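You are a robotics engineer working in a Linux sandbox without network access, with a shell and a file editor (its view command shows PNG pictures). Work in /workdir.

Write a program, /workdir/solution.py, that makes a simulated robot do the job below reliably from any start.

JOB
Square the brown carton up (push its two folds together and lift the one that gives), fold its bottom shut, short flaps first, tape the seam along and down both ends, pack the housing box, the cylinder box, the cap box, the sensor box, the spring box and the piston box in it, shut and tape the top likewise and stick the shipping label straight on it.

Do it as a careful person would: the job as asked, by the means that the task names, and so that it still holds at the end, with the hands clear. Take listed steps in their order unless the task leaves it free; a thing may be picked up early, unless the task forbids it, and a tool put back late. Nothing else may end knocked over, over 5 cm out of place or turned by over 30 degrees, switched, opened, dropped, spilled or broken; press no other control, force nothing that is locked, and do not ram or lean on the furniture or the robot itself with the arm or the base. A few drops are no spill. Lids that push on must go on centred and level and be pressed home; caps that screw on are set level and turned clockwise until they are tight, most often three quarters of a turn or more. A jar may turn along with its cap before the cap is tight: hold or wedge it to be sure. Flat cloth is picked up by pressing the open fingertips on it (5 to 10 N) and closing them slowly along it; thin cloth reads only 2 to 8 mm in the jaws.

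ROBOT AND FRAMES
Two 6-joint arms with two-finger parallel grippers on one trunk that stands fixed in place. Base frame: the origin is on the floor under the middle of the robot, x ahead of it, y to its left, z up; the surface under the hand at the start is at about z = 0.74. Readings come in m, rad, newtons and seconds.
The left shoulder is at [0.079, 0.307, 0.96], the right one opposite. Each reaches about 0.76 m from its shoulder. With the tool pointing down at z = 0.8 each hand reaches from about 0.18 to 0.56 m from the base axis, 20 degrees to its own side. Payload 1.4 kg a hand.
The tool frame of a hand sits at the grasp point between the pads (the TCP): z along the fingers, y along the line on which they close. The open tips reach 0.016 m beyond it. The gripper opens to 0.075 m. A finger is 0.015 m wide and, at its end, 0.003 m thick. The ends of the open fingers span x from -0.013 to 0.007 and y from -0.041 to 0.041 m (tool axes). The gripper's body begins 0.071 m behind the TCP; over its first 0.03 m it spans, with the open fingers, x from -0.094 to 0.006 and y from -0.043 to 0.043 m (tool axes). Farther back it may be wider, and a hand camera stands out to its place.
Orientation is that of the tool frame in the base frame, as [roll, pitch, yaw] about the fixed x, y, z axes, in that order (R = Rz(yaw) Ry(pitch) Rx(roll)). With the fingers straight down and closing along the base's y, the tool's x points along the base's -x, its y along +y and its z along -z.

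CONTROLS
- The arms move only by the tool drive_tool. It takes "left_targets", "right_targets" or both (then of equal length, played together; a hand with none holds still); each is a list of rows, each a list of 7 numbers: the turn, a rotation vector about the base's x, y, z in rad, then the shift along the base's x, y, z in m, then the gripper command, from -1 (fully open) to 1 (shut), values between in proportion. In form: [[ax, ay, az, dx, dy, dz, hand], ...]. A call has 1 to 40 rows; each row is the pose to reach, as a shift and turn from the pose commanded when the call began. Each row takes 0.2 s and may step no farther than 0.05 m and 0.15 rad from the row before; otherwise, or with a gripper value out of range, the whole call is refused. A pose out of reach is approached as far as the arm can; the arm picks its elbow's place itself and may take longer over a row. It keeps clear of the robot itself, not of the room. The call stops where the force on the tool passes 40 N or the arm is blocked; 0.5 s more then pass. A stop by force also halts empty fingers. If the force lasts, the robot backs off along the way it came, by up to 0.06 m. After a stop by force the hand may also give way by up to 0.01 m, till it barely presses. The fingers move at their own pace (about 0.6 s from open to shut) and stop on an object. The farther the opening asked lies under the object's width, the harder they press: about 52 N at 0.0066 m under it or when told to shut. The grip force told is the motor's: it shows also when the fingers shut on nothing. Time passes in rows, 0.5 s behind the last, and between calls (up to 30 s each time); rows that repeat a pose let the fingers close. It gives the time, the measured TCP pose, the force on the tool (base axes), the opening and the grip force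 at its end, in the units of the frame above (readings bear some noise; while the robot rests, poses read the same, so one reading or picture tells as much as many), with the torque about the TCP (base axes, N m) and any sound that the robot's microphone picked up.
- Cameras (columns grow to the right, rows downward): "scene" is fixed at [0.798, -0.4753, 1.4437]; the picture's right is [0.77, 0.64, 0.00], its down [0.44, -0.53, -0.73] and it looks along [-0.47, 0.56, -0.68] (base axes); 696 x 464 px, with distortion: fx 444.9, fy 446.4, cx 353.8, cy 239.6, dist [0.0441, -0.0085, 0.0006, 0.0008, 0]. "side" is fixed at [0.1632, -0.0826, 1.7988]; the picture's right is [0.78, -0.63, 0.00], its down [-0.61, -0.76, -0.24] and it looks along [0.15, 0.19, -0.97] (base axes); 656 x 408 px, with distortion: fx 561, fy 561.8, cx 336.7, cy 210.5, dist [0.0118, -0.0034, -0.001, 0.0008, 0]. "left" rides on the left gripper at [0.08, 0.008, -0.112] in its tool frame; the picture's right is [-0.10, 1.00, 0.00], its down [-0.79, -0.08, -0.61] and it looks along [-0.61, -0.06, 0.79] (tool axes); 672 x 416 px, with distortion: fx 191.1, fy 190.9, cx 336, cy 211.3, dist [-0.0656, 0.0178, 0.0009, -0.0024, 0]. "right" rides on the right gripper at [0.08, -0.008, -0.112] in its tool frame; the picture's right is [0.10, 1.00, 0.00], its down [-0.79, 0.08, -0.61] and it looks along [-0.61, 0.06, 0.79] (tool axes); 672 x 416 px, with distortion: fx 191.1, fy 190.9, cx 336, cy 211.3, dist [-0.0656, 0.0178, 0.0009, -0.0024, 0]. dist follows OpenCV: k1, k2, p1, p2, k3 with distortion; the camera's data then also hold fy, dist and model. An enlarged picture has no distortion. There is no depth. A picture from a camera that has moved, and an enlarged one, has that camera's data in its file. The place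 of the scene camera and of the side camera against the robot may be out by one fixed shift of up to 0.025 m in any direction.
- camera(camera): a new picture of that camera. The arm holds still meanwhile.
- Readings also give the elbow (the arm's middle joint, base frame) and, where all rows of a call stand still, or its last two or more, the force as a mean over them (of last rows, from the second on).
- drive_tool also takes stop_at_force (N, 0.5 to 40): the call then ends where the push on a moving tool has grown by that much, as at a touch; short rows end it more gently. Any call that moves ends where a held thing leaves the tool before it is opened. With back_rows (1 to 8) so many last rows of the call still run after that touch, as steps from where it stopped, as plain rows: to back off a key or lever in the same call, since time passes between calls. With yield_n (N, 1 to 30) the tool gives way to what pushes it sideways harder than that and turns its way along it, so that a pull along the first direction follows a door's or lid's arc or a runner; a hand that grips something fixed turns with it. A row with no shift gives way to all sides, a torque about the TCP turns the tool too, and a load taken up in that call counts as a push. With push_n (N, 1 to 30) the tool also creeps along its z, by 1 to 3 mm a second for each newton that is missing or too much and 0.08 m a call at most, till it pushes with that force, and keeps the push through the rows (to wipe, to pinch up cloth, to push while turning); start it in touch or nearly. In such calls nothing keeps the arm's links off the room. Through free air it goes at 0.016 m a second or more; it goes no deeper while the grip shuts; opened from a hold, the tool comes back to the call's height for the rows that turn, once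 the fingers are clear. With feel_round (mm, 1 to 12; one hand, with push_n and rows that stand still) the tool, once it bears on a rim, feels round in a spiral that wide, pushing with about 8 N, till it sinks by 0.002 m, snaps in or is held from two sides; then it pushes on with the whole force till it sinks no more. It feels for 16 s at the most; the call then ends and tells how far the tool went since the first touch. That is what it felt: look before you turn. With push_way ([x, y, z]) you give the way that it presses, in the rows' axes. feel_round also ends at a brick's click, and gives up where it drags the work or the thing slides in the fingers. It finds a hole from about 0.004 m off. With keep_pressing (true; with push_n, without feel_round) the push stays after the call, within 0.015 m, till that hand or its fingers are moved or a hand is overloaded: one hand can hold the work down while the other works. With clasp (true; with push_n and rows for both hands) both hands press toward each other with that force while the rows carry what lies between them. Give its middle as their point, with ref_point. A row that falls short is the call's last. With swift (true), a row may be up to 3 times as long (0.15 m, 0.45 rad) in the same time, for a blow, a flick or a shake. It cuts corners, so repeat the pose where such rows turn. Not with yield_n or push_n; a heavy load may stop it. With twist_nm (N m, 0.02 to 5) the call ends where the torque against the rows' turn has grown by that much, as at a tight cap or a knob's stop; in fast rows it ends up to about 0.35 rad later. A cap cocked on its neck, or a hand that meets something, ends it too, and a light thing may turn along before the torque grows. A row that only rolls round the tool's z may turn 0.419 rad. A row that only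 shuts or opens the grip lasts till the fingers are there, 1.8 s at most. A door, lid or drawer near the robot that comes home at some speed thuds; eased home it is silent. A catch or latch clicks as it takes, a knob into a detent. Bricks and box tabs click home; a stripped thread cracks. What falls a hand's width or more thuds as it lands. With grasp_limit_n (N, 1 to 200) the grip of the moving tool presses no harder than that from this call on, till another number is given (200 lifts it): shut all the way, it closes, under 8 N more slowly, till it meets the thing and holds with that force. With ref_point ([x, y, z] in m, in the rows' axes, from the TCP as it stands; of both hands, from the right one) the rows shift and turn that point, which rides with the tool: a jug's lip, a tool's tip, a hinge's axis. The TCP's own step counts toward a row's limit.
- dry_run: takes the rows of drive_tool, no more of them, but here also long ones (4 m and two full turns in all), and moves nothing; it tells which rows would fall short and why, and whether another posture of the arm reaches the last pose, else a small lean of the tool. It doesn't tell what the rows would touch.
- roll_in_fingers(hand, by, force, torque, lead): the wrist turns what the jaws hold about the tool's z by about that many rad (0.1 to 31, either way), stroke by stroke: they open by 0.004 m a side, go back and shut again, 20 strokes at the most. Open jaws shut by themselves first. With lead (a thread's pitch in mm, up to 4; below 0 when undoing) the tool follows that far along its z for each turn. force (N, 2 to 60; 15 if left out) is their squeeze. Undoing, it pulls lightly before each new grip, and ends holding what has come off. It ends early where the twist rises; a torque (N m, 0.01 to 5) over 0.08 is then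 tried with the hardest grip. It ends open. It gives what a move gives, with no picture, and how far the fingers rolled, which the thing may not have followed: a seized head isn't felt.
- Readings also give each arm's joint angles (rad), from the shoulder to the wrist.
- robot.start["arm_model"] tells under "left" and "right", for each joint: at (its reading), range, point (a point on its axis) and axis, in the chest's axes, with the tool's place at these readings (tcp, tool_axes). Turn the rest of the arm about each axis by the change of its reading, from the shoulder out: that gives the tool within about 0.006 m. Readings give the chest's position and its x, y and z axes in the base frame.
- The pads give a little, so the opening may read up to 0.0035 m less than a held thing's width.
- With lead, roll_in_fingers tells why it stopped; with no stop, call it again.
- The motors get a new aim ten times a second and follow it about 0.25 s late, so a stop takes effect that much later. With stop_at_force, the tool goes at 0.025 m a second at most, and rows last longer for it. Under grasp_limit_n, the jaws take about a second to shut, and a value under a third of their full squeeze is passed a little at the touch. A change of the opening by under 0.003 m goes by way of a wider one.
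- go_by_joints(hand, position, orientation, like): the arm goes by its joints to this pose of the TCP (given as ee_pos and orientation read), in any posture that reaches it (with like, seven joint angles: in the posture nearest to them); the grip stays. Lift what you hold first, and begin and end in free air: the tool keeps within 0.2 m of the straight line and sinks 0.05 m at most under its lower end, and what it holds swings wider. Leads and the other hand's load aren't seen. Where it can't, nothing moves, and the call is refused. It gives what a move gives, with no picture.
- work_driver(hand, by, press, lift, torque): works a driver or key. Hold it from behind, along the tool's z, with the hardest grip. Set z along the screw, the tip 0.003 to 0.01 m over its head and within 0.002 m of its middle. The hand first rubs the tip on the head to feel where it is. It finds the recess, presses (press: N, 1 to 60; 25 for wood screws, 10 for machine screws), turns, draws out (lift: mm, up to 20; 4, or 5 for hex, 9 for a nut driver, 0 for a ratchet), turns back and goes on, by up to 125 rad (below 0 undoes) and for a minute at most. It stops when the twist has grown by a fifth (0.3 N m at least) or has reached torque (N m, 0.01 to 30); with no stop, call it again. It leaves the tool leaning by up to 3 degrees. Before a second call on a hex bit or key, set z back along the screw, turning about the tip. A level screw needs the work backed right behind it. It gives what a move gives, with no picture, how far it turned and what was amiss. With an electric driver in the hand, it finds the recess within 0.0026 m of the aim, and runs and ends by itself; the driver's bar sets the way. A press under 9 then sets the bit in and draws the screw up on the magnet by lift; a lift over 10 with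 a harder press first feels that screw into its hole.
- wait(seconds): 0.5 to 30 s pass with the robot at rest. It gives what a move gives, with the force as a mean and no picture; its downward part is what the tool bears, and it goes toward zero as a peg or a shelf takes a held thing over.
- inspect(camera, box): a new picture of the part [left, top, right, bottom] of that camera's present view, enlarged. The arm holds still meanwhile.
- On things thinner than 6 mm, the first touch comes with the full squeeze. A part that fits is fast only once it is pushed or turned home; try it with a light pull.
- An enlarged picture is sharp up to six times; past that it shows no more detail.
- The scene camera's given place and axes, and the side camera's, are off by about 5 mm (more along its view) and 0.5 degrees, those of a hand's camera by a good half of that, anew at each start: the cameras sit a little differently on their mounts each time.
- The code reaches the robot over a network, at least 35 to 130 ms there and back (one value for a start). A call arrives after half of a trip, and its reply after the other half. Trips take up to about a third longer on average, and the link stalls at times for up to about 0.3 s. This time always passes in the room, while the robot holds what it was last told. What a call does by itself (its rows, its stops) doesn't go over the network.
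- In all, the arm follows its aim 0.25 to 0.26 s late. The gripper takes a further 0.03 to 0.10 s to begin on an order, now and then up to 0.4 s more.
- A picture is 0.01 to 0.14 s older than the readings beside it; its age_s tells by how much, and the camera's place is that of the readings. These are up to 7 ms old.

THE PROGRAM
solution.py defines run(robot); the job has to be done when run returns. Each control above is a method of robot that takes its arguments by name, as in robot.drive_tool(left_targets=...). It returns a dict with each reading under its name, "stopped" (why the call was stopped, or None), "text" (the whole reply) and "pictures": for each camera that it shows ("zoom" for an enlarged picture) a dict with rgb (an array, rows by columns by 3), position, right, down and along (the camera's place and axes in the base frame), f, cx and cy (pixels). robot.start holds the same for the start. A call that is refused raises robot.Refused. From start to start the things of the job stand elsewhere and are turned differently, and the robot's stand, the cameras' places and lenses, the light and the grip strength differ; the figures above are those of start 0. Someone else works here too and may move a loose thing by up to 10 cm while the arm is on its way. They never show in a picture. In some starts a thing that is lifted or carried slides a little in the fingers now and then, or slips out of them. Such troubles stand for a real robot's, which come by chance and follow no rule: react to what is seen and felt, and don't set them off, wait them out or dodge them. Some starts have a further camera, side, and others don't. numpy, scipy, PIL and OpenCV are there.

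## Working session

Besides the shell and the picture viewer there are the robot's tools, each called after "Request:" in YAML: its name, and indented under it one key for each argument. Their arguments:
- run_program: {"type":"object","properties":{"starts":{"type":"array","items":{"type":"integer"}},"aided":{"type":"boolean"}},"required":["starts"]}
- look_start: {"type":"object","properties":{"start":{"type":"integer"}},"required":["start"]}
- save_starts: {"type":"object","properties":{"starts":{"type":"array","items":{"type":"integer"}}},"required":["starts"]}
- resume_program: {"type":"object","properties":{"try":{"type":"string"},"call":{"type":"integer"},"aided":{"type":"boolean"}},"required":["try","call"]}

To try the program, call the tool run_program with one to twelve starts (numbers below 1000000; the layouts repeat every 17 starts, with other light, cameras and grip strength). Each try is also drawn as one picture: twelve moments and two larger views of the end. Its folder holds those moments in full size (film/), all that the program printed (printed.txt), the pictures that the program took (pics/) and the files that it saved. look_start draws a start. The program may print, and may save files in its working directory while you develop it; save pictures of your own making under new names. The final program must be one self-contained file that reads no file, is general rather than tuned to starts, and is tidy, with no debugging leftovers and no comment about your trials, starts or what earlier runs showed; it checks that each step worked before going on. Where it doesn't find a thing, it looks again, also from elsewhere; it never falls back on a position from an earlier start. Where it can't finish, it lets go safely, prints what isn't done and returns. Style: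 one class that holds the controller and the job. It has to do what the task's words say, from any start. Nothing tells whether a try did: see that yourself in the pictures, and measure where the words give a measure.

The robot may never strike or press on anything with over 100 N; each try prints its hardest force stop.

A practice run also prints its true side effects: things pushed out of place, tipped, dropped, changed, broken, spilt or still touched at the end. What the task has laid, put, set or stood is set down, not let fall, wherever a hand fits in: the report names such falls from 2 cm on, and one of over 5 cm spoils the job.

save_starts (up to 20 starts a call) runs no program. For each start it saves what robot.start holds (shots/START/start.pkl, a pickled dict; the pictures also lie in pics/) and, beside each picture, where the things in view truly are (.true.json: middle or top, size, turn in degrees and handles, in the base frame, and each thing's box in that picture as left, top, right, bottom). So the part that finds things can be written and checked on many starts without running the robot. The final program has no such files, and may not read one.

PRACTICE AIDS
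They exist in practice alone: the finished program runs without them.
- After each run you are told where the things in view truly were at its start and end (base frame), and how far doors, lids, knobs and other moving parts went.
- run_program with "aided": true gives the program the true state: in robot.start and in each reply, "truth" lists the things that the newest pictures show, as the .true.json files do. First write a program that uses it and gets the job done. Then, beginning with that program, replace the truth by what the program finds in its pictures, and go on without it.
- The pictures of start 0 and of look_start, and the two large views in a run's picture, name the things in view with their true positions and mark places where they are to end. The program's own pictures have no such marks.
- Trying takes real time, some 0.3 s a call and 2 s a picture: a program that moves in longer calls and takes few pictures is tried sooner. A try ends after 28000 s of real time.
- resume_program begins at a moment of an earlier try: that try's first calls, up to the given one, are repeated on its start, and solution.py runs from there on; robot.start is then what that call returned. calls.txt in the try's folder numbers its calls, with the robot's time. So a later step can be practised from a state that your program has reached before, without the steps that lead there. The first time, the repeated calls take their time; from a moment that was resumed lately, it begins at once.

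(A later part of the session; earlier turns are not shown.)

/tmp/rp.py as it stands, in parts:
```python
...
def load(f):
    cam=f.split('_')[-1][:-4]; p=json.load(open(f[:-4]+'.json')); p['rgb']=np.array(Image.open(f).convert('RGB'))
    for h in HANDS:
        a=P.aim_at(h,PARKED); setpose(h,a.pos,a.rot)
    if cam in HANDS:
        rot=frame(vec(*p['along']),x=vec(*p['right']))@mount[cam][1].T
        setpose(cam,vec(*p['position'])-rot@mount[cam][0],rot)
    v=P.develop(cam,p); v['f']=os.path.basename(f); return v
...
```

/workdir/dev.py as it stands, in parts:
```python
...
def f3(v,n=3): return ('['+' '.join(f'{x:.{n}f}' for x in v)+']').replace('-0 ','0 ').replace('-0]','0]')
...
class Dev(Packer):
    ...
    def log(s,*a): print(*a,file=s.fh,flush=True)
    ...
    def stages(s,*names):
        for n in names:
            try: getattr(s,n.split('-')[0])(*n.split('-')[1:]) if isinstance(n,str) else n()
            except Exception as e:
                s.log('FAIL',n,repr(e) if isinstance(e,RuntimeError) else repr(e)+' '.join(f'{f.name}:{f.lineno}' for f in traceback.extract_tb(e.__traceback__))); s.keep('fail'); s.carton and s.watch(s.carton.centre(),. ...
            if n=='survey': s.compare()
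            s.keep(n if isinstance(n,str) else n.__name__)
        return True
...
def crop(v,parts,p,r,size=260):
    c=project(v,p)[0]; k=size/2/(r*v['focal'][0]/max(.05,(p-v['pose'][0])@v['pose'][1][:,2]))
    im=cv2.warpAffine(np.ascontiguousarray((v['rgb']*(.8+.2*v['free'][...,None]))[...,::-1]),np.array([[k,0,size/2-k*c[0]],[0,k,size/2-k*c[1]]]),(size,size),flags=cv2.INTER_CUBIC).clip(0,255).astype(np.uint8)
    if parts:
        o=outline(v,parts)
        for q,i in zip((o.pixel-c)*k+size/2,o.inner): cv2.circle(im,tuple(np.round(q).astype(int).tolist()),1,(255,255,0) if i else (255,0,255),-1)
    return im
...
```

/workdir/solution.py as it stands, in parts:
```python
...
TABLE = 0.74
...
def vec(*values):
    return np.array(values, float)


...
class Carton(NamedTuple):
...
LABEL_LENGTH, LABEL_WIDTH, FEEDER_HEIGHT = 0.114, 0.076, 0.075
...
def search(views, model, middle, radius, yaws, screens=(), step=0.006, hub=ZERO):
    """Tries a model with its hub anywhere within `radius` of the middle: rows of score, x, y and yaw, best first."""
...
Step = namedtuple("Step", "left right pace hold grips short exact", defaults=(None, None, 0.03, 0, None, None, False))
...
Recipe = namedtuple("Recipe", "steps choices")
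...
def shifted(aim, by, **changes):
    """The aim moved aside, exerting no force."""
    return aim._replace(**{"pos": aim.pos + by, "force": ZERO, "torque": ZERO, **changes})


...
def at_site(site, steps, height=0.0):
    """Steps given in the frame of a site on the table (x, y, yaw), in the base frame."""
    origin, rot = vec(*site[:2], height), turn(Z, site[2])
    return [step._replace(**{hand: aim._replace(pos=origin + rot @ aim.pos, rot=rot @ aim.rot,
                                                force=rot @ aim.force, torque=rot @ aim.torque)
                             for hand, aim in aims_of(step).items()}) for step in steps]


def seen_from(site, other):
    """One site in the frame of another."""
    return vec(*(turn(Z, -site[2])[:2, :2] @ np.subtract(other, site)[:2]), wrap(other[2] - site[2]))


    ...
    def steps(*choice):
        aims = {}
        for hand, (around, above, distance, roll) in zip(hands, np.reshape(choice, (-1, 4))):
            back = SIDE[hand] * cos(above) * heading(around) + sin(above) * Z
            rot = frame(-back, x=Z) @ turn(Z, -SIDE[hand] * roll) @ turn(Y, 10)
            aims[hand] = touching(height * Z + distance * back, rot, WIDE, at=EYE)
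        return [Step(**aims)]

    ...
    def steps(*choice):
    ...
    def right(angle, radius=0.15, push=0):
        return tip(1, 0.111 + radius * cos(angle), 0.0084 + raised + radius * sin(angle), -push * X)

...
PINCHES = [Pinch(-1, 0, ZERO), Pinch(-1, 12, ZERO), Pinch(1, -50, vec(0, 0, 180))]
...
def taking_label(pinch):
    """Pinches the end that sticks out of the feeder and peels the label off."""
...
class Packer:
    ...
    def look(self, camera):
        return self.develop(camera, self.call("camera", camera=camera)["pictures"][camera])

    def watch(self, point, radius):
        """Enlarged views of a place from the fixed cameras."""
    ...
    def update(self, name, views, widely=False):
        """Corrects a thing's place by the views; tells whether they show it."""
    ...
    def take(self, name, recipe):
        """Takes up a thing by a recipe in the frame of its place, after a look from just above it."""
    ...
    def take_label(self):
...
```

```bash
cd /workdir; cp solution.py /tmp/solution_118.py; rm -rf /tmp/src_118; cp -r src /tmp/src_118; cat runs/117_start240/printed.txt; wc -l runs/117_start240/calls.txt; ls runs/117_start240/pics | grep png | tr '\n' ' '; sed -n 105,175p src/h_carton.py; grep -n "def plan" -A62 src/f_core.py; grep -n "def footing" -A16 src/f_core.py; grep -n "def margins" -A22 src/f_core.py
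```

```text
Trouble: there is no room to work
Trouble: there is no room to work
Trouble: there is no room to work
Trouble: there is no room to work
Trouble: there is no room to work
Not done: square the carton up, stand it on end, fold the short bottom flaps, shut and tape the bottom, lay the carton down, turn it upright, pack the housing box, pack the cylinder box, pack the cap box, pack the sensor box, pack the spring box, pack the piston box, fold the short top flaps, shut and tape the top, lay the label on, press the label down
146 runs/117_start240/calls.txt
000_left.png 000_right.png 000_scene.png 000_side.png 004_right.png 006_right.png 009_right.png 013_right.png 016_right.png 019_right.png 021_right.png 024_right.png 028_right.png 033_left.png 035_left.png 038_left.png 042_left.png 045_left.png 048_left.png 050_left.png 053_left.png 057_left.png 060_scene.png 061_side.png 073_zoom.png 074_zoom.png 075_left.png 076_right.png 085_zoom.png 086_zoom.png 087_left.png 088_right.png 111_zoom.png 112_zoom.png 113_left.png 114_right.png 130_zoom.png 131_zoom.png 132_left.png 133_right.png 147_zoom.png 148_zoom.png 149_left.png 150_right.png 163_zoom.png 164_zoom.png 165_left.png 166_right.png 178_zoom.png 179_zoom.png 180_left.png 181_right.png     def fingertip(self, hand):
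        pos, rot = self.true_pose(hand)
        return pos + rot @ CORNER

    def span(self):
        return np.linalg.norm(self.fingertip("left") - self.fingertip("right"))

    def square_up(self):
        changes = [{"corner": corner} for corner in (88, 62, 35)]
        if self.carton.corner > 12:
            self.perform(squaring_on(self.carton.corner), *changes)
            return
        for enough in (0.004, -0.002, -0.006):
            site = self.site_for([squaring(), hoisting()], enough)
            if site is None:
                break
            self.perform(carrying(pressing(), pressing(), seen_from(self.carton.site, site), 1.8), {"site": site})
        steps = self.begin(squaring(self.raised), *changes)
        touch, push, lift, finish = steps[:3], steps[3:7], steps[7:9], steps[9:]
        self.move(*touch)
        if max(self.fingertip(hand)[2] for hand in HANDS) > TABLE + 0.016:
            self.done.discard("survey")
            raise RuntimeError("something is in the way beside the carton")
        for hand in HANDS:
            self.errors[hand][14] += np.clip(TABLE - self.fingertip(hand)[2], -0.004, 0.004)
        self.move(*push)
        flat = self.span()
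        if flat < LENGTH + WIDTH - 0.028:
            self.raised = max(self.raised - 0.002, -0.003)
            raise RuntimeError("a fingertip slipped off its fold")
        for harder in (1.05, 1.2, 1.35):
            self.move(Step(*(aim._replace(force=harder * aim.force) for aim in lift[0][:2]), 0.008, 2), lift[1])
            if flat - self.span() > 0.004:
                break
        if not 0.004 < flat - self.span() < 0.045:
            self.move(lift[0], *push[::-1], touch[1])
            self.raised += 0.0015
            raise RuntimeError("the carton did not open")
        self.move(*finish)
        self.see()

    def stand_up(self):
        site = self.plan([tucking(TABLE + RIM, 170), pinching(90), dangling()], TUCKING_SITE,
                         roaming=self.carton._replace(lying=False)).site
        self.perform(carrying(hoisting(self.carton.corner), dangling(), seen_from(self.carton.site, site)),
                     {"site": site, "lying": False})

    def splay(self):
        """Bends back long flaps that lean inward, since the short flaps would jam against their ends."""
        for side, bent in zip((1, -1), self.carton.upper[1::2]):
            if 2.5 - 1.5 * self.retries < bent < 12:
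                self.perform(splaying(self.carton.centre()[2], side))

    def tuck_bottom(self):
        corner, square, tuck = self.carton.corner, self.carton._replace(corner=90), tucking(TABLE + RIM, 170)
        if max(square.upper) < 12:
            site = self.plan([tuck, pinching(90), towing(TABLE + RIM)], square.site, roaming=square).site
            self.perform(carrying(pinching(corner), pinching(92), seen_from(square.site, site)),
                         {"site": site, "corner": 90})
            if corner < 76 or self.carton.corner < 86:
                self.perform(overbending(self.carton.corner), {"corner": 90})
        self.splay()
        self.perform(tuck, {"upper": (90, 0, 90, 0)})

    def lay_down(self):
        self.make_room([ROLL_DOWN, ROLL_OVER], TAPING_SITE)
        site = self.carton.site + OFF_MIDDLE * heading(self.carton.site[2] + 90)
        self.perform(ROLL_DOWN, Carton(site, 90, lower=90)._asdict())

    def turn_upright(self):
        self.make_room([ROLL_OVER], TAPING_SITE)
251:    def plan(self, recipes, site, without=("carton",), roaming=None, reserved=()):
252-        """Chooses the recipes' arguments, and a site for a `roaming` carton, so that most room is left.
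253-
254-        After repeated trouble the choices vary a little.
255-        """
256-        solids = planes(self.obstacles(without))
257-        footing = partial(self.footing, roaming and rim_balls(roaming), planes([*self.obstacles(without), *reserved]))
258-        sites = [(0.15, site[0], 0.65), (-0.4, site[1], 0.4), (-160, site[2], 30)] if roaming else []
259-        low, best, high = np.reshape(sum((list(recipe.choices) for recipe in recipes), sites), (-1, 3)).T
260-        chance = np.random.default_rng(self.retries)
261-        liked = 1 + np.clip(chance.normal((best - low) / (high - low), 0.1 * (self.retries > 1)), 0.02, 0.98)
262-
263-        @lru_cache(None)
264-        def judge(index, place, choice):
265-            steps = recipes[index].steps(*choice)
266-            return steps, self.margins(at_site(place, steps), solids)
267-
268-        def outcome(shares):
269-            values = iter(low + (shares - 1) * (high - low))
270-            place = vec(*islice(values, 3)) if roaming else site
271-            judged = [judge(index, tuple(place), tuple(islice(values, len(recipe.choices))))
272-                      for index, recipe in enumerate(recipes)]
273-            margins = sum((margins for _, margins in judged), [])
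274-            if roaming:
275-                margins += footing(place) * 4 + [footing(on_way)[0] + EASE
276-                                                 for on_way in np.linspace(roaming.site, place, 6)[1:-1]]
277-            lack = np.maximum(1 - np.array(margins) / EASE, 0)
278-            return Plan(min(margins), place, [steps for steps, _ in judged],
279-                        np.r_[lack * (1 + np.minimum(lack, 3)), 0.7 * (shares - liked)])
280-
281-        def cost(shares):
282-            return np.linalg.norm(outcome(shares).costs)
283-
284-        if len(liked) == 0 or cost(liked) == 0:
285-            return outcome(liked)
286-        starts, spread = [liked], np.where(np.arange(len(liked)) < len(sites), 1, 6)
287-        for _ in range(6000 if roaming else 12):
288-            shares = np.clip(liked + chance.normal(0.1, 0.15, len(liked)), 1.02, 1.98)
289-            shares[:len(sites)] = chance.uniform(1, 2, len(sites))
290-            if len(starts) < 120 and (not roaming or min(footing(low + (shares - 1) * (high - low))) > 0):
291-                starts.append(shares)
292-        starts.sort(key=cost)
293-        found = starts[0]
294-        for index in range(7 if roaming else 2):
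295-            nearby = np.clip(found + chance.normal(0, 0.02, (30, len(liked))) * spread, 1.02, 1.98)
296-            start = starts[index] if index < min(len(starts), 4) else min(nearby, key=cost)
297-            found = min(found, optimize.least_squares(lambda x: outcome(x).costs, start, bounds=(1, 2), diff_step=0.002,
298-                                                      x_scale=0.03 * spread, ftol=0.003, max_nfev=18).x, key=cost)
299-            if cost(found) < 1 + 0.25 * index:
300-                break
301-        return outcome(found)
302-
303-    # ------------------------------------------------------------ looking
304-
305-    def camera_pose(self, view, errors):
306-        pos, rot = view["given"]
307-        if view["camera"] not in HANDS:
308-            return pos + errors[:3], from_rotvec(errors[3:]) @ rot
309-        (read_pos, read_rot), (true_pos, true_rot) = view["read"], self.true_pose(view["camera"], view["read"], errors)
310-        return (true_pos + true_rot @ (read_rot.T @ (pos - read_pos) + errors[6:9]),
311-                true_rot @ from_rotvec(errors[9:12]) @ read_rot.T @ rot)
312-
313-    def optics(self, camera, picture):
245:    def footing(self, rim, solids, site):
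246-        """The room to spare round a carton's rim at a site, and between its foot and the table's edge."""
247-        balls = placed(rim, vec(*site[:2], 0), turn(Z, site[2]))
248-        return [gap(balls, solids), on_floor(self.room, balls).min() - 0.02,
249-                on_floor(self.table, 0.75 * balls[:, :2] + 0.25 * site[:2]).min()]
250-
251-    def plan(self, recipes, site, without=("carton",), roaming=None, reserved=()):
252-        """Chooses the recipes' arguments, and a site for a `roaming` carton, so that most room is left.
253-
254-        After repeated trouble the choices vary a little.
255-        """
256-        solids = planes(self.obstacles(without))
257-        footing = partial(self.footing, roaming and rim_balls(roaming), planes([*self.obstacles(without), *reserved]))
258-        sites = [(0.15, site[0], 0.65), (-0.4, site[1], 0.4), (-160, site[2], 30)] if roaming else []
259-        low, best, high = np.reshape(sum((list(recipe.choices) for recipe in recipes), sites), (-1, 3)).T
260-        chance = np.random.default_rng(self.retries)
261-        liked = 1 + np.clip(chance.normal((best - low) / (high - low), 0.1 * (self.retries > 1)), 0.02, 0.98)
236:    def margins(self, steps, solids):
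237-        """For each aim of the steps, the room to spare in the joints and round the arm, in metres."""
238-        margins, bodies = [], {hand: self.body(hand, self.aims[hand]) for hand in HANDS if self.busy(hand)}
239-        for step in steps:
240-            bodies.update({hand: self.body(hand, aim) for hand, aim in aims_of(step).items()})
241-            for hand in aims_of(step):
242-                margins += [0.1 * bodies[hand].room, self.clearance(bodies[hand], bodies.get(OTHER[hand]), solids)]
243-        return margins
244-
245-    def footing(self, rim, solids, site):
246-        """The room to spare round a carton's rim at a site, and between its foot and the table's edge."""
247-        balls = placed(rim, vec(*site[:2], 0), turn(Z, site[2]))
248-        return [gap(balls, solids), on_floor(self.room, balls).min() - 0.02,
249-                on_floor(self.table, 0.75 * balls[:, :2] + 0.25 * site[:2]).min()]
250-
251-    def plan(self, recipes, site, without=("carton",), roaming=None, reserved=()):
252-        """Chooses the recipes' arguments, and a site for a `roaming` carton, so that most room is left.
253-
254-        After repeated trouble the choices vary a little.
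255-        """
256-        solids = planes(self.obstacles(without))
257-        footing = partial(self.footing, roaming and rim_balls(roaming), planes([*self.obstacles(without), *reserved]))
258-        sites = [(0.15, site[0], 0.65), (-0.4, site[1], 0.4), (-160, site[2], 30)] if roaming else []
```

View /workdir/runs/117_start240/film.png

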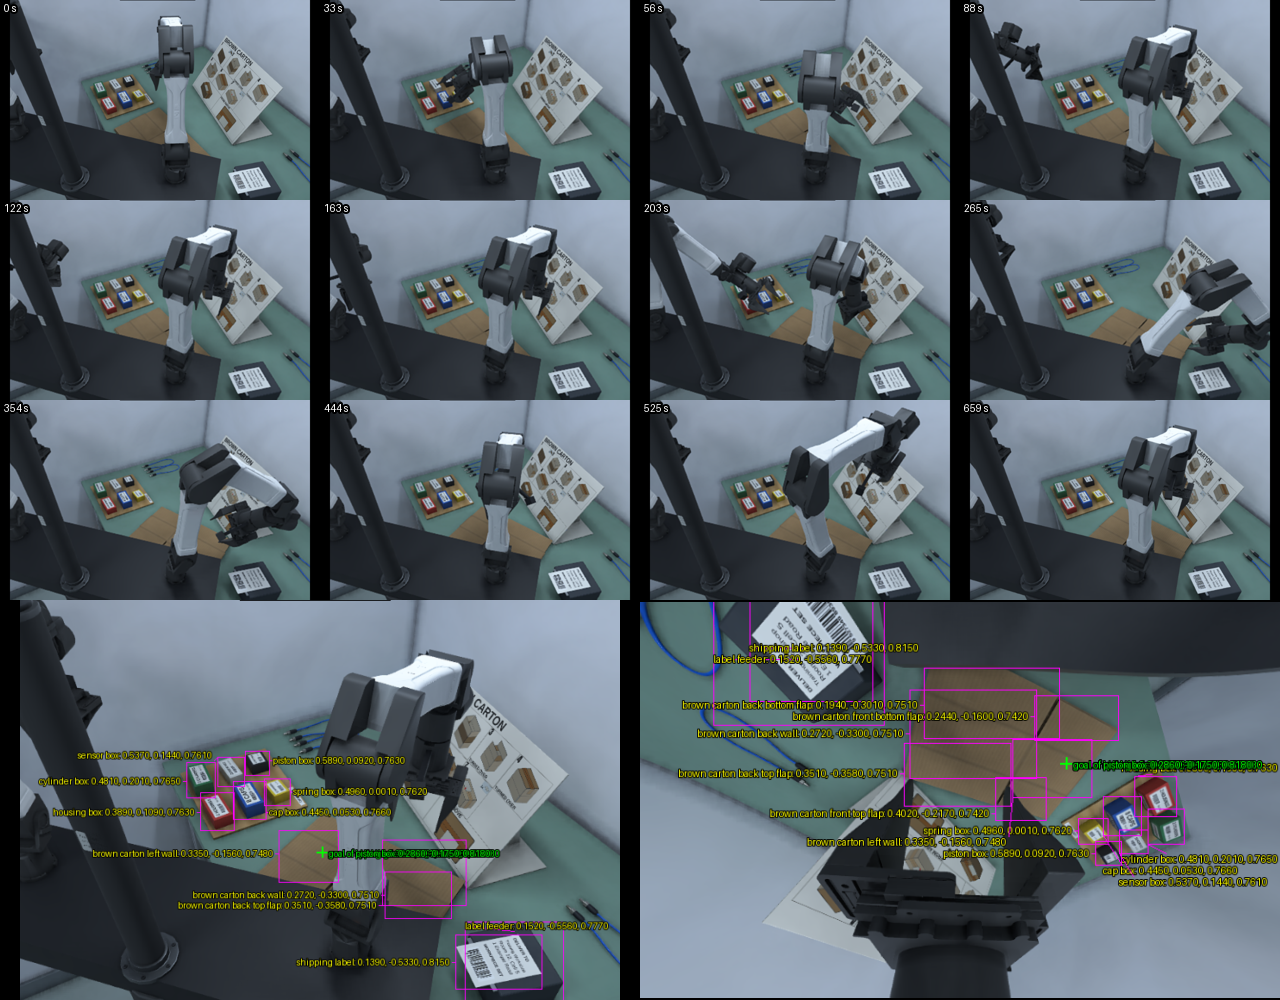

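Request:
save_starts:
  starts: [240]

```text
shots/240: start.pkl, pics/000_scene.true.json, pics/000_right.true.json, pics/000_left.true.json, pics/000_side.true.json
```

```bash
cd /workdir; for r in 104 105 106 107 108 109 110 111 112 113 114 115 116 117; do n=$(ls -d runs/${r}_* | wc -l); d=$(ls -d runs/${r}_* | head -1); echo $r n=$n calls=$(cat runs/${r}_*/calls.txt | wc -l) sol=$(stat -c %y $d/solution.py | cut -c12-19) end=$(stat -c %y runs/${r}_*/film.png | cut -c12-19 | sort | sed -n '1p;$p' | tr '\n' ' '); done; cat /tmp/labtest.py | head -50
```

```text
104 n=10 calls=4299 sol=07:01:18 end=00:00:00 00:00:00
105 n=1 calls=160 sol=07:45:37 end=00:00:00 00:00:00
106 n=1 calls=157 sol=07:51:26 end=00:00:00 00:00:00
107 n=1 calls=98 sol=07:54:18 end=00:00:00 00:00:00
108 n=1 calls=134 sol=07:54:54 end=00:00:00 00:00:00
109 n=1 calls=179 sol=07:56:15 end=00:00:00 00:00:00
110 n=10 calls=4517 sol=08:09:04 end=00:00:00 00:00:00
111 n=1 calls=0 sol= end=
112 n=11 calls=4809 sol=08:53:40 end=00:00:00 00:00:00
113 n=3 calls=135 sol=09:38:01 end=00:00:00 00:00:00
114 n=3 calls=241 sol=09:40:24 end=00:00:00 00:00:00
115 n=1 calls=73 sol=09:44:05 end=00:00:00 00:00:00
116 n=11 calls=5312 sol=09:54:47 end=00:00:00 00:00:00
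117 n=10 calls=4478 sol=10:41:10 end=00:00:00 00:00:00
import sys; sys.path.insert(0,'/workdir')
from dev import *
def run(robot):
    d=Dev(robot); m=int(re.search(r'start(\d+)',os.getcwd()+' '+os.path.realpath('.')).group(1))
    sys.stdout=open(os.devnull,'w')
    Dev.make_room=lambda *a,**k:None; V=[]
    def pic():
        p=vec(*home[:2],TABLE+FEEDER_HEIGHT); vs=d.watch(p,.14)
        if vs: V.append(crop(vs[0],None,p,.12,300)); cv2.imwrite('seq.png',np.hstack(V))
    def spoil():
        if m==210:
            d.take('label',carrying(pressing_label(),pressing_label(),vec(.03,0,15),1.5)); d.places['label']=d.feeder=home; d.pinch=PINCHES[0]
        else:
            d.pinch=PINCHES[0]; st=taking_label(d.pinch).steps()
            fwd=at_site((.04,0,12),[st[4],st[4]._replace(right=st[4].right._replace(opening=.02),hold=3)])
            if m==208:
                top=st[5]._replace(right=st[5].right._replace(load=NO_LOAD)); fwd=at_site((.03,0,8),[top,top._replace(right=top.right._replace(opening=.03),hold=5)])
            d.places['label']=d.feeder=d.take('label',Recipe(lambda:st[:5]+fwd+[Step(right=shifted(fwd[-1].right,vec(-.06,0,.01)),pace=.004),st[0]],[]))
        pic()
    def draw(): d.draw_label_out(); pic()
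    def again(): d.take_label(); pic()
    d.stages('survey'); home=d.places['label']; d.log('home',f3(home)); pic(); d.stages(spoil,draw,again)
cat: 'runs/111_*/calls.txt': No such file or directory
stat: cannot statx 'runs/111_start2/solution.py': No such file or directory
stat: cannot statx 'runs/111_*/film.png': No such file or directory
```

```bash
cd /workdir; for r in $(seq -f %03g 78 104); do ls -d runs/${r}_* >/dev/null 2>&1 || continue; n=$(ls -d runs/${r}_* | wc -l); d=$(ls -d runs/${r}_* | head -1); echo $r n=$n calls=$(cat runs/${r}_*/calls.txt 2>/dev/null| wc -l) sol=$(stat -c %y $d/solution.py 2>/dev/null| cut -c12-19); done; for d in runs/117_* runs/116_*; do echo $d $(stat -c %y $d/solution.py | cut -c12-19) $(stat -c %z $d/film.png | cut -c12-19) $(wc -l < $d/calls.txt); done
```

```text
078 n=1 calls=75 sol=20:59:32
079 n=1 calls=136 sol=21:04:06
080 n=1 calls=156 sol=21:09:16
081 n=8 calls=1454 sol=21:16:42
082 n=1 calls=101 sol=21:38:15
083 n=1 calls=88 sol=21:42:49
084 n=1 calls=97 sol=21:52:01
085 n=8 calls=2589 sol=22:08:43
086 n=1 calls=80 sol=22:46:34
087 n=1 calls=86 sol=22:53:00
088 n=1 calls=454 sol=23:05:51
089 n=1 calls=375 sol=23:32:27
090 n=8 calls=2089 sol=23:37:21
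091 n=1 calls=59 sol=00:28:33
092 n=8 calls=2977 sol=00:43:41
093 n=1 calls=532 sol=01:46:19
094 n=8 calls=3633 sol=02:22:40
095 n=2 calls=105 sol=03:05:08
096 n=3 calls=233 sol=03:08:04
097 n=8 calls=3856 sol=03:17:18
098 n=1 calls=67 sol=04:00:20
099 n=1 calls=66 sol=04:05:47
100 n=8 calls=4430 sol=04:19:21
101 n=8 calls=3924 sol=05:27:18
102 n=10 calls=450 sol=06:15:28
103 n=10 calls=4801 sol=06:19:35
104 n=10 calls=4299 sol=07:01:18
runs/117_start235 10:41:10 11:17:59 471
runs/117_start236 10:44:01 11:17:20 468
runs/117_start237 10:42:17 11:17:13 448
runs/117_start238 10:41:13 11:23:50 583
runs/117_start239 10:42:53 11:11:10 495
runs/117_start240 10:42:23 10:58:36 146
runs/117_start241 10:44:07 11:17:08 442
runs/117_start242 10:42:58 11:18:22 504
runs/117_start243 10:41:01 11:14:45 447
runs/117_start244 10:41:02 11:14:31 474
runs/116_start210 09:54:47 10:34:30 551
runs/116_start211 09:54:20 10:33:47 500
runs/116_start226 09:53:56 10:29:40 455
runs/116_start227 09:54:46 10:28:52 409
runs/116_start228 09:54:51 10:31:25 469
runs/116_start229 09:54:17 10:29:10 462
runs/116_start230 09:54:20 10:34:23 526
runs/116_start231 09:54:18 10:31:09 430
runs/116_start232 09:53:52 10:26:07 441
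runs/116_start233 09:53:51 10:28:48 433
runs/116_start234 09:53:54 10:38:03 636
```

```bash
cd /workdir; head -12 dev.py; cat > /tmp/labtest2.py <<'E'
import sys; sys.path.insert(0,'/workdir')
from dev import *
def run(robot):
    d=Dev(robot); m=int(re.search(r'start(\d+)',os.getcwd()+' '+os.path.realpath('.')).group(1))
    sys.stdout=open(os.devnull,'w')
    Dev.make_room=lambda *a,**k:None; V=[]
    def pic():
        p=vec(*home[:2],TABLE+FEEDER_HEIGHT); vs=d.watch(p,.14)
        if vs: V.append(crop(vs[0],None,p,.12,300)); cv2.imwrite('seq.png',np.hstack(V))
        return vs
    def spoil():
        d.pinch=PINCHES[0]; st=taking_label(d.pinch).steps()
        fwd=at_site(({208:.020,209:.023,210:.026}[m],0,-5),[st[4],st[4]._replace(right=st[4].right._replace(opening=.02),hold=3)])
        p=d.places['label']=d.take('label',Recipe(lambda:st[:5]+fwd+[Step(right=shifted(fwd[-1].right,vec(-.06,0,.01)),pace=.004),st[0]],[]))
        d.taken='label',p,at_site(p,st)
        d.update('label',pic()+[d.look('right')],True); d.log('SLID',f3(seen_from(p,d.places['label'])))
    def again(): d.retries=1; d.take_label(); pic()
    d.stages('survey'); home=d.places['label']; d.log('home',f3(home)); d.stages(spoil,again)
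E
cp /tmp/labtest2.py solution.py
```

```text
"""dev wrapper: builds job from src/, logs calls, compares with truth, saves state for resume"""
import sys,os,glob,pickle,json,time,traceback,copy
os.environ.setdefault('OMP_NUM_THREADS','1'); os.environ.setdefault('OPENBLAS_NUM_THREADS','1')
SRC=''.join(open(_f).read() for _f in sorted(glob.glob(os.environ.get('SRCDIR','/workdir/src')+'/*.py'))); open('job.py','w').write(SRC); exec(compile(SRC,os.path.abspath('job.py'),'exec'))
def f3(v,n=3): return ('['+' '.join(f'{x:.{n}f}' for x in v)+']').replace('-0 ','0 ').replace('-0]','0]')
Load.__new__.__defaults__=(None,200)
def qn(r): return getattr(r.steps,'__qualname__','gun')
def restore(s,res):
    s.lost_at=ZERO; s.raised=0.; s.retries=0; s.unsure=set(); s.done={'survey'}; s.outcomes=(); s.fetched=None; s.__dict__.update(pickle.load(open(res,'rb'))); s.__dict__.setdefault('gun_place',s.places.get('gun'))
    s.aims={h:a if a.load.centre is not None else a._replace(load=NO_LOAD) for h,a in s.aims.items()}
class Dev(Packer):
    def __init__(s,robot,res=None):
```

Request:
run_program:
  starts: [208,209,210]
  aided: true

```text
start 208: the program ran to its end; ended at 159 s after 53 calls; force stops 1, the hardest at 40 N; side effects: pk label is still touched; picture: runs/120_start208/film.png
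truly, at the start (base frame, m): brown carton middle [0.368, -0.034, 0.742], turned -101.0 degrees; housing box middle [0.45, 0.333, 0.763], turned -92.0 degrees; brown carton inside top [0.329, -0.026, 0.818], turned -101.0 degrees; cylinder box middle [0.441, 0.203, 0.765], turned -97.0 degrees; cap box middle [0.37, 0.338, 0.766], turned -95.0 degrees; sensor box middle [0.362, 0.208, 0.761], turned -91.0 degrees; spring box middle [0.297, 0.343, 0.762], turned -90.0 degrees; piston box middle [0.289, 0.213, 0.763], turned -96.0 degrees; shipping label middle [0.506, -0.466, 0.815], turned -106.0 degrees; brown carton back wall middle [0.338, -0.181, 0.751], turned to 178.0 degrees (shut 90.0, open 0.0); order board middle [0.361, 0.27, 0.744], turned -94.0 degrees; brown carton back bottom flap middle [0.256, -0.164, 0.751], turned to 0.0 degrees (shut 90.0, open 0.0); brown carton front bottom flap middle [0.286, -0.017, 0.742], turned to 0.0 degrees (shut 90.0, open 0.0); brown carton right wall middle [0.331, -0.216, 0.744], turned to 2.0 degrees (shut 90.0, open 0.0); brown carton right bottom flap middle [0.253, -0.199, 0.744], turned to -0.0 degrees (shut 90.0, open 0.0); brown carton left wall middle [0.375, 0.0, 0.748], turned to 2.0 degrees (shut 90.0, open 0.0)
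truly, at the end (base frame, m): brown carton middle [0.368, -0.034, 0.742], turned -101.0 degrees; housing box middle [0.45, 0.333, 0.763], turned -92.0 degrees; brown carton inside top [0.329, -0.026, 0.818], turned -101.0 degrees; cylinder box middle [0.441, 0.203, 0.765], turned -97.0 degrees; cap box middle [0.37, 0.338, 0.766], turned -95.0 degrees; sensor box middle [0.362, 0.208, 0.761], turned -91.0 degrees; spring box middle [0.297, 0.343, 0.762], turned -90.0 degrees; piston box middle [0.289, 0.213, 0.763], turned -96.0 degrees; shipping label middle [0.512, -0.468, 0.829], turned -107.0 degrees; label feeder middle [0.531, -0.473, 0.777], turned -106.0 degrees; red tape gun middle [0.37, -0.484, 0.769], turned -89.0 degrees; hose plug middle [0.548, -0.572, 0.746], turned -90.0 degrees; hose plug middle [0.548, -0.608, 0.746], turned 90.0 degrees; brown carton right top flap middle [0.41, -0.231, 0.744], turned to -0.0 degrees (shut 90.0, open 0.0); air hose middle [0.651, -0.59, 0.743]; brown carton back top flap middle [0.42, -0.198, 0.751], turned to 0.0 degrees (shut 90.0, open 0.0)
truly, parts that move: brown carton back wall turns from 90 (shut) to 0 (open) degrees: 178 at the start, 178 to 178 on the way, 178 at the end; brown carton back bottom flap turns from 90 (shut) to 0 (open) degrees: 0 at the start, 0 to 0 on the way, 0 at the end; brown carton front bottom flap turns from 90 (shut) to 0 (open) degrees: 0 at the start, 0 to 0 on the way, 0 at the end; brown carton right wall turns from 90 (shut) to 0 (open) degrees: 2 at the start, 2 to 2 on the way, 2 at the end; brown carton right bottom flap turns from 90 (shut) to 0 (open) degrees: -0 at the start, -0 to -0 on the way, -0 at the end; brown carton left wall turns from 90 (shut) to 0 (open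) degrees: 2 at the start, 2 to 2 on the way, 2 at the end; brown carton left bottom flap turns from 90 (shut) to 0 (open) degrees: 0 at the start, 0 to 0 on the way, 0 at the end; brown carton left top flap turns from 90 (shut) to 0 (open) degrees: 0 at the start, 0 to 0 on the way, 0 at the end

start 209: the program ran to its end; ended at 175 s after 59 calls; force stops 0; side effects: pk label is still touched; picture: runs/120_start209/film.png
truly, at the start (base frame, m): brown carton middle [0.468, 0.014, 0.742], turned -93.0 degrees; housing box middle [0.559, 0.381, 0.763], turned -103.0 degrees; brown carton inside top [0.429, 0.017, 0.818], turned -93.0 degrees; cylinder box middle [0.526, 0.255, 0.765], turned -108.0 degrees; cap box middle [0.482, 0.401, 0.766], turned -106.0 degrees; sensor box middle [0.449, 0.275, 0.761], turned -102.0 degrees; spring box middle [0.411, 0.42, 0.762], turned -101.0 degrees; piston box middle [0.378, 0.294, 0.763], turned -107.0 degrees; shipping label middle [0.593, -0.413, 0.815], turned -107.0 degrees; brown carton front bottom flap middle [0.385, 0.019, 0.742], turned to 0.0 degrees (shut 90.0, open 0.0); brown carton left bottom flap middle [0.391, 0.054, 0.748], turned to 0.0 degrees (shut 90.0, open 0.0); order board middle [0.459, 0.337, 0.744], turned -105.0 degrees; brown carton back bottom flap middle [0.376, -0.13, 0.751], turned to 0.0 degrees (shut 90.0, open 0.0); brown carton left wall middle [0.47, 0.049, 0.748], turned to 2.0 degrees (shut 90.0, open 0.0); brown carton back wall middle [0.459, -0.135, 0.751], turned to 178.0 degrees (shut 90.0, open 0.0); brown carton right wall middle [0.457, -0.171, 0.744], turned to 2.0 degrees (shut 90.0, open 0.0)
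truly, at the end (base frame, m): housing box middle [0.559, 0.381, 0.763], turned -103.0 degrees; brown carton inside top [0.429, 0.017, 0.818], turned -93.0 degrees; cylinder box middle [0.526, 0.255, 0.765], turned -108.0 degrees; cap box middle [0.482, 0.401, 0.766], turned -106.0 degrees; sensor box middle [0.449, 0.275, 0.761], turned -102.0 degrees; spring box middle [0.411, 0.42, 0.762], turned -101.0 degrees; piston box middle [0.378, 0.294, 0.763], turned -107.0 degrees; shipping label middle [0.549, -0.404, 0.893], turned -110.0 degrees; label feeder middle [0.618, -0.421, 0.777], turned -107.0 degrees; red tape gun middle [0.435, -0.464, 0.769], turned -80.0 degrees; hose plug middle [0.648, -0.522, 0.746], turned -90.0 degrees; brown carton right top flap middle [0.537, -0.175, 0.744], turned to -0.0 degrees (shut 90.0, open 0.0); brown carton right wall middle [0.457, -0.171, 0.744], turned to 2.0 degrees (shut 90.0, open 0.0); hose plug middle [0.648, -0.558, 0.746], turned 90.0 degrees; brown carton back top flap middle [0.543, -0.14, 0.751], turned to 0.0 degrees (shut 90.0, open 0.0); hose plug middle [0.648, -0.587, 0.746], turned -90.0 degrees
truly, parts that move: brown carton front bottom flap turns from 90 (shut) to 0 (open) degrees: 0 at the start, 0 to 0 on the way, 0 at the end; brown carton left bottom flap turns from 90 (shut) to 0 (open) degrees: 0 at the start, 0 to 0 on the way, 0 at the end; brown carton back bottom flap turns from 90 (shut) to 0 (open) degrees: 0 at the start, 0 to 0 on the way, 0 at the end; brown carton left wall turns from 90 (shut) to 0 (open) degrees: 2 at the start, 2 to 2 on the way, 2 at the end; brown carton back wall turns from 90 (shut) to 0 (open) degrees: 178 at the start, 178 to 178 on the way, 178 at the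 end; brown carton right wall turns from 90 (shut) to 0 (open) degrees: 2 at the start, 2 to 2 on the way, 2 at the end; brown carton back top flap turns from 90 (shut) to 0 (open) degrees: 0 at the start, 0 to 0 on the way, 0 at the end; brown carton front top flap turns from 90 (shut) to 0 (open) degrees: 0 at the start, 0 to 0 on the way, 0 at the end

start 210: the program ran to its end; ended at 178 s after 62 calls; force stops 0; side effects: pk label is still touched; picture: runs/120_start210/film.png
truly, at the start (base frame, m): housing box middle [0.507, 0.343, 0.763], turned -89.0 degrees; brown carton inside top [0.449, -0.066, 0.818], turned -93.0 degrees; cylinder box middle [0.505, 0.213, 0.765], turned -94.0 degrees; cap box middle [0.427, 0.344, 0.766], turned -92.0 degrees; sensor box middle [0.425, 0.214, 0.761], turned -88.0 degrees; spring box middle [0.354, 0.345, 0.762], turned -87.0 degrees; piston box middle [0.352, 0.215, 0.763], turned -93.0 degrees; shipping label middle [0.562, -0.453, 0.815], turned -98.0 degrees; order board middle [0.421, 0.276, 0.744], turned -91.0 degrees; brown carton left bottom flap middle [0.411, -0.029, 0.748], turned to 0.0 degrees (shut 90.0, open 0.0); brown carton front bottom flap middle [0.405, -0.063, 0.742], turned to 0.0 degrees (shut 90.0, open 0.0); brown carton back bottom flap middle [0.396, -0.213, 0.751], turned to 0.0 degrees (shut 90.0, open 0.0); brown carton left wall middle [0.49, -0.033, 0.748], turned to 2.0 degrees (shut 90.0, open 0.0); brown carton right bottom flap middle [0.398, -0.248, 0.744], turned to -0.0 degrees (shut 90.0, open 0.0); hose plug middle [0.598, 0.292, 0.746], turned 90.0 degrees; hose plug middle [0.598, 0.328, 0.746], turned -90.0 degrees
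truly, at the end (base frame, m): housing box middle [0.507, 0.343, 0.763], turned -89.0 degrees; brown carton inside top [0.449, -0.066, 0.818], turned -93.0 degrees; cylinder box middle [0.505, 0.213, 0.765], turned -94.0 degrees; cap box middle [0.427, 0.344, 0.766], turned -92.0 degrees; sensor box middle [0.425, 0.214, 0.761], turned -88.0 degrees; spring box middle [0.354, 0.345, 0.762], turned -87.0 degrees; piston box middle [0.352, 0.215, 0.763], turned -93.0 degrees; shipping label middle [0.517, -0.444, 0.892], turned -100.0 degrees; label feeder middle [0.588, -0.456, 0.777], turned -98.0 degrees; red tape gun middle [0.384, -0.519, 0.769], turned -109.0 degrees; brown carton right wall middle [0.477, -0.253, 0.744], turned to 2.0 degrees (shut 90.0, open 0.0); brown carton right top flap middle [0.557, -0.258, 0.744], turned to -0.0 degrees (shut 90.0, open 0.0); brown carton right bottom flap middle [0.398, -0.248, 0.744], turned to -0.0 degrees (shut 90.0, open 0.0); brown carton back wall middle [0.48, -0.218, 0.751], turned to 178.0 degrees (shut 90.0, open 0.0); hose plug middle [0.598, -0.622, 0.746], turned -90.0 degrees; brown carton back top flap middle [0.563, -0.223, 0.751], turned to 0.0 degrees (shut 90.0, open 0.0)
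truly, parts that move: brown carton left bottom flap turns from 90 (shut) to 0 (open) degrees: 0 at the start, 0 to 0 on the way, 0 at the end; brown carton front bottom flap turns from 90 (shut) to 0 (open) degrees: 0 at the start, 0 to 0 on the way, 0 at the end; brown carton back bottom flap turns from 90 (shut) to 0 (open) degrees: 0 at the start, 0 to 0 on the way, 0 at the end; brown carton left wall turns from 90 (shut) to 0 (open) degrees: 2 at the start, 2 to 2 on the way, 2 at the end; brown carton right bottom flap turns from 90 (shut) to 0 (open) degrees: -0 at the start, -0 to -0 on the way, -0 at the end; brown carton back wall turns from 90 (shut) to 0 (open) degrees: 178 at the start, 178 to 178 on the way, 178 at the end; brown carton right wall turns from 90 (shut) to 0 (open) degrees: 2 at the start, 2 to 2 on the way, 2 at the end; brown carton left top flap turns from 90 (shut) to 0 (open) degrees: 0 at the start, 0 to 0 on the way, 0 at the end
```

```bash
cd /workdir; cat src/*.py > solution.py; for s in 208 209 210; do tail -8 runs/118_start$s/log.txt | cut -c1-220; done; python3 -c "
import cv2,numpy as np
I=[cv2.imread(f'runs/118_start{s}/seq.png') for s in (208,209,210)]
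cv2.imwrite('v/a.png',np.hstack([i for i in I if i is not None]))"
```

```text
tail: cannot open 'runs/118_start208/log.txt' for reading: No such file or directory
tail: cannot open 'runs/118_start209/log.txt' for reading: No such file or directory
tail: cannot open 'runs/118_start210/log.txt' for reading: No such file or directory
[ WARN:0@0.010] global loadsave.cpp:275 findDecoder imread_('runs/118_start208/seq.png'): can't open/read file: check file path/integrity
[ WARN:0@0.010] global loadsave.cpp:275 findDecoder imread_('runs/118_start209/seq.png'): can't open/read file: check file path/integrity
[ WARN:0@0.010] global loadsave.cpp:275 findDecoder imread_('runs/118_start210/seq.png'): can't open/read file: check file path/integrity
Traceback (most recent call last):
  File "<string>", line 4, in <module>
    cv2.imwrite('v/a.png',np.hstack([i for i in I if i is not None]))
                          ~~~~~~~~~^^^^^^^^^^^^^^^^^^^^^^^^^^^^^^^^^
ValueError: need at least one array to concatenate
```

View /workdir/v/a.png

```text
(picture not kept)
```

```bash
cd /workdir; for s in 208 209 210; do echo == $s; tail -14 runs/120_start$s/log.txt | cut -c1-260; done; python3 -c "
import cv2,numpy as np
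I=[cv2.imread(f'runs/120_start{s}/seq.png') for s in (208,209,210)]
cv2.imwrite('v/a.png',np.hstack([i for i in I if i is not None]))" 2>/dev/null
```

```text
== 208
#30 look_ro L 
#32 look_ro L 
#34 look_ro L 
#36 look_ro L 
#38 look_ro LF[4 1 2] 
#40 look_ro L 
#41 look_ro L 
err  car[-3 0 -1] boa[1 4 0] hou[2 2 -1] cyl[16 -2 -2] cap[2 3 -1] spr[1 2 -1] pis[0 2 0] sen[0 1 0] gun[-6 1 0] lab[-8 2 -1]
=== survey call 45 t=128 real=127 cpu=21
home [0.498 -0.464 -16.834]
#50 take R 
#51 take Re[56 -17 -40] label[513 -468 829 -107 11] !! stopped in row 3 (right hand): the force on the tool passed its limit at 40 N (the readings are from after the stop); the commanded pose is now the measured one
FAIL <function run.<locals>.spoil at 0x7f329ed2c4a0> RuntimeError('stopped in row 3 (right hand): the force on the tool passed its limit at 40 N (the readings are from after the stop); the commanded pose is now the measured one')
=== fail call 51 t=158 real=143 cpu=22
== 209
#36 look_ro L 
#38 look_ro LF[4 1 2] 
#40 look_ro L 
#41 look_ro L 
err  car[3 1 0] boa[4 5 1] hou[3 4 0] cyl[3 2 0] cap[2 4 0] spr[2 2 -1] pis[2 2 1] sen[2 3 1] gun[4 1 0] lab[2 2 1]
=== survey call 45 t=128 real=127 cpu=21
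home [0.595 -0.411 -16.474]
#50 take R 
#51 take R label[601 -417 816 -111 1]
SLID [0.006 -0.005 -5.260]
=== spoil call 54 t=166 real=151 cpu=21
#56 retake_ R 
#57 retake_ R label[549 -404 893 -110 47]
=== again call 59 t=175 real=160 cpu=21
== 210
#41 look_ro L 
err  car[0 0 0] boa[0 5 1] hou[0 4 1] cyl[1 2 0] cap[-1 4 0] spr[-4 2 5] pis[0 2 0] sen[0 2 0] gun[1 -1 0] lab[0 1 0]
=== survey call 45 t=129 real=127 cpu=20
home [0.562 -0.452 -7.946]
#50 take Re[0 -1 -3] 
#51 take R 
#52 take R 
#53 take Re[-1 -1 -3] 
#54 take R label[572 -454 816 -102 1]
SLID [0.009 -0.000 -4.689]
=== spoil call 57 t=169 real=153 cpu=21
#59 retake_ R 
#60 retake_ RF[-4 1 -1] label[517 -444 892 -100 47]
=== again call 62 t=178 real=161 cpu=21
```

View /workdir/v/a.png

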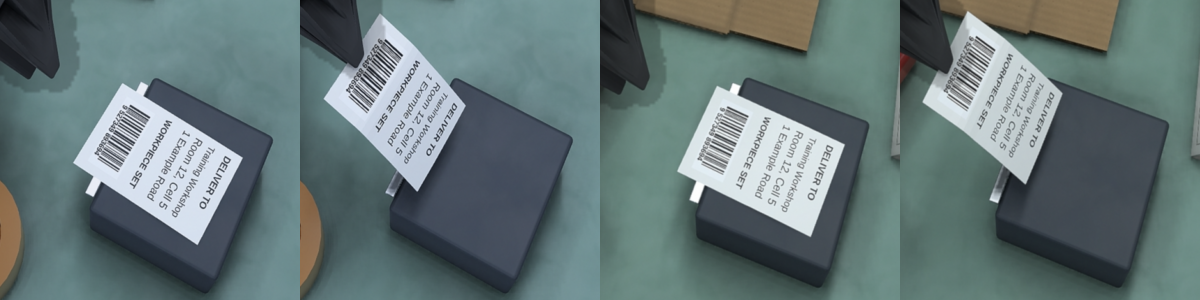

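```bash
cd /workdir; for r in 114 115; do grep -A8 "^home" runs/${r}_start208/log.txt | cut -c1-200; done; grep -n "label\[" runs/112_start208/log.txt | head -3 | cut -c1-200; ls runs/120_start208 runs/120_start208/pics | tr '\n' ' '; python3 - <<'E'
import pickle
r=pickle.load(open('runs/120_start208/rec.pkl','rb'))
print(type(r),len(r))
for x in (r[-3:] if isinstance(r,list) else list(r.items())[-3:]): print(str(x)[:1500]); print()
E
grep -h "take.*label\[" runs/1{04,10,12,16}_*/log.txt | cut -c1-120 | head -50
```

```text
home [0.499 -0.464 -16.724]
#52 take RF[-5 3 4] 
#53 take R label[422 -449 891 -98 48]
#54 take R label[432 -445 829 -107 50]
#56 label[433 -446 830 -107 47]
=== spoil call 56 t=164 real=126 cpu=18
=== draw call 62 t=165 real=130 cpu=18
   plan labelli m-107  0s
   plan labelli m-98  0s
home [0.498 -0.464 -16.821]
#50 take R 
#51 take R label[529 -478 815 -97 0]
#52 take R 
=== spoil call 52 t=166 real=120 cpu=21
F 2 0.03 15 0.04
#55 move Re[-3 1 1] 
#56 move Re[8 -2 1] 
#58 move R 
runs/120_start208: calls.txt film film.png job.py log.txt pics printed.txt rec.pkl solution.py state_fail.pkl state_survey.pkl  runs/120_start208/pics: 000_left.json 000_left.png 000_right.json 000_right.png 000_scene.json 000_scene.png 000_side.json 000_side.png 004_right.json 004_right.png 006_right.json 006_right.png 009_right.json 009_right.png 013_right.json 013_right.png 016_right.json 016_right.png 019_right.json 019_right.png 021_right.json 021_right.png 024_right.json 024_right.png 028_right.json 028_right.png 033_left.json 033_left.png 035_left.json 035_left.png 038_left.json 038_left.png 042_left.json 042_left.png 045_left.json 045_left.png 048_left.json 048_left.png 050_left.json 050_left.png 053_left.json 053_left.png 057_left.json 057_left.png 060_scene.json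 060_scene.png 061_side.json 061_side.png 064_zoom.json 064_zoom.png 065_zoom.json 065_zoom.png 066_right.json 066_right.png 069_zoom.json 069_zoom.png 070_zoom.json 070_zoom.png <class 'tuple'> 4
#459 take R label[396 -270 893 -121 47]
#437 take R label[541 -383 895 -75 47]
#443 take R label[598 -516 890 -71 47]
#431 take RF[0 -2 -5] label[517 -298 893 -93 47]
#381 take R label[505 -299 896 -74 46]
#508 take R label[584 -409 892 -91 47]
#452 take R op0.3 label[538 -444 894 -122 47]
#511 take R label[455 -453 893 -106 47]
#448 take R label[431 -290 893 -111 47]
#408 take R label[405 -258 894 -110 47]
#460 take RF[1 -1 -6] label[430 -286 896 -109 46]
#484 take R label[518 -297 895 -93 47]
#442 take R label[583 -410 893 -91 46]
#464 take R op0.4 label[538 -445 894 -121 46]
#468 take R label[406 -259 893 -110 47]
#457 take RF[1 -2 -4] label[395 -269 893 -120 47]
#455 take R label[542 -384 893 -75 47]
#442 take R label[543 -400 897 -106 46]
#399 take R label[598 -459 815 -83 1]
#431 take R label[518 -380 896 -103 46]
#425 take R op0.3 label[484 -448 894 -59 47]
#528 take R label[537 -421 894 -89 47]
#586 take R label[506 -300 894 -75 47]
#382 take R label[552 -310 893 -72 47]
#464 take R label[451 -451 894 -106 47]
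#525 take R label[511 -445 893 -98 47]
#474 take R op0.3 label[599 -517 892 -71 47]
#429 take R label[542 -400 894 -107 47]
#383 take R label[511 -444 895 -97 46]
#444 take R label[598 -516 891 -71 47]
#436 take R op0.3 label[518 -381 896 -103 47]
#500 take R op0.3 label[484 -450 894 -59 46]
#407 take R label[432 -289 892 -110 47]
#415 take R op0.3 label[535 -424 895 -89 47]
#407 take R label[519 -297 894 -93 47]
#610 take R label[505 -298 895 -74 47]grep: runs/112_start208/log.txt: No such file or directory
Traceback (most recent call last):
  File "<stdin>", line 4, in <module>
AttributeError: 'tuple' object has no attribute 'items'
```

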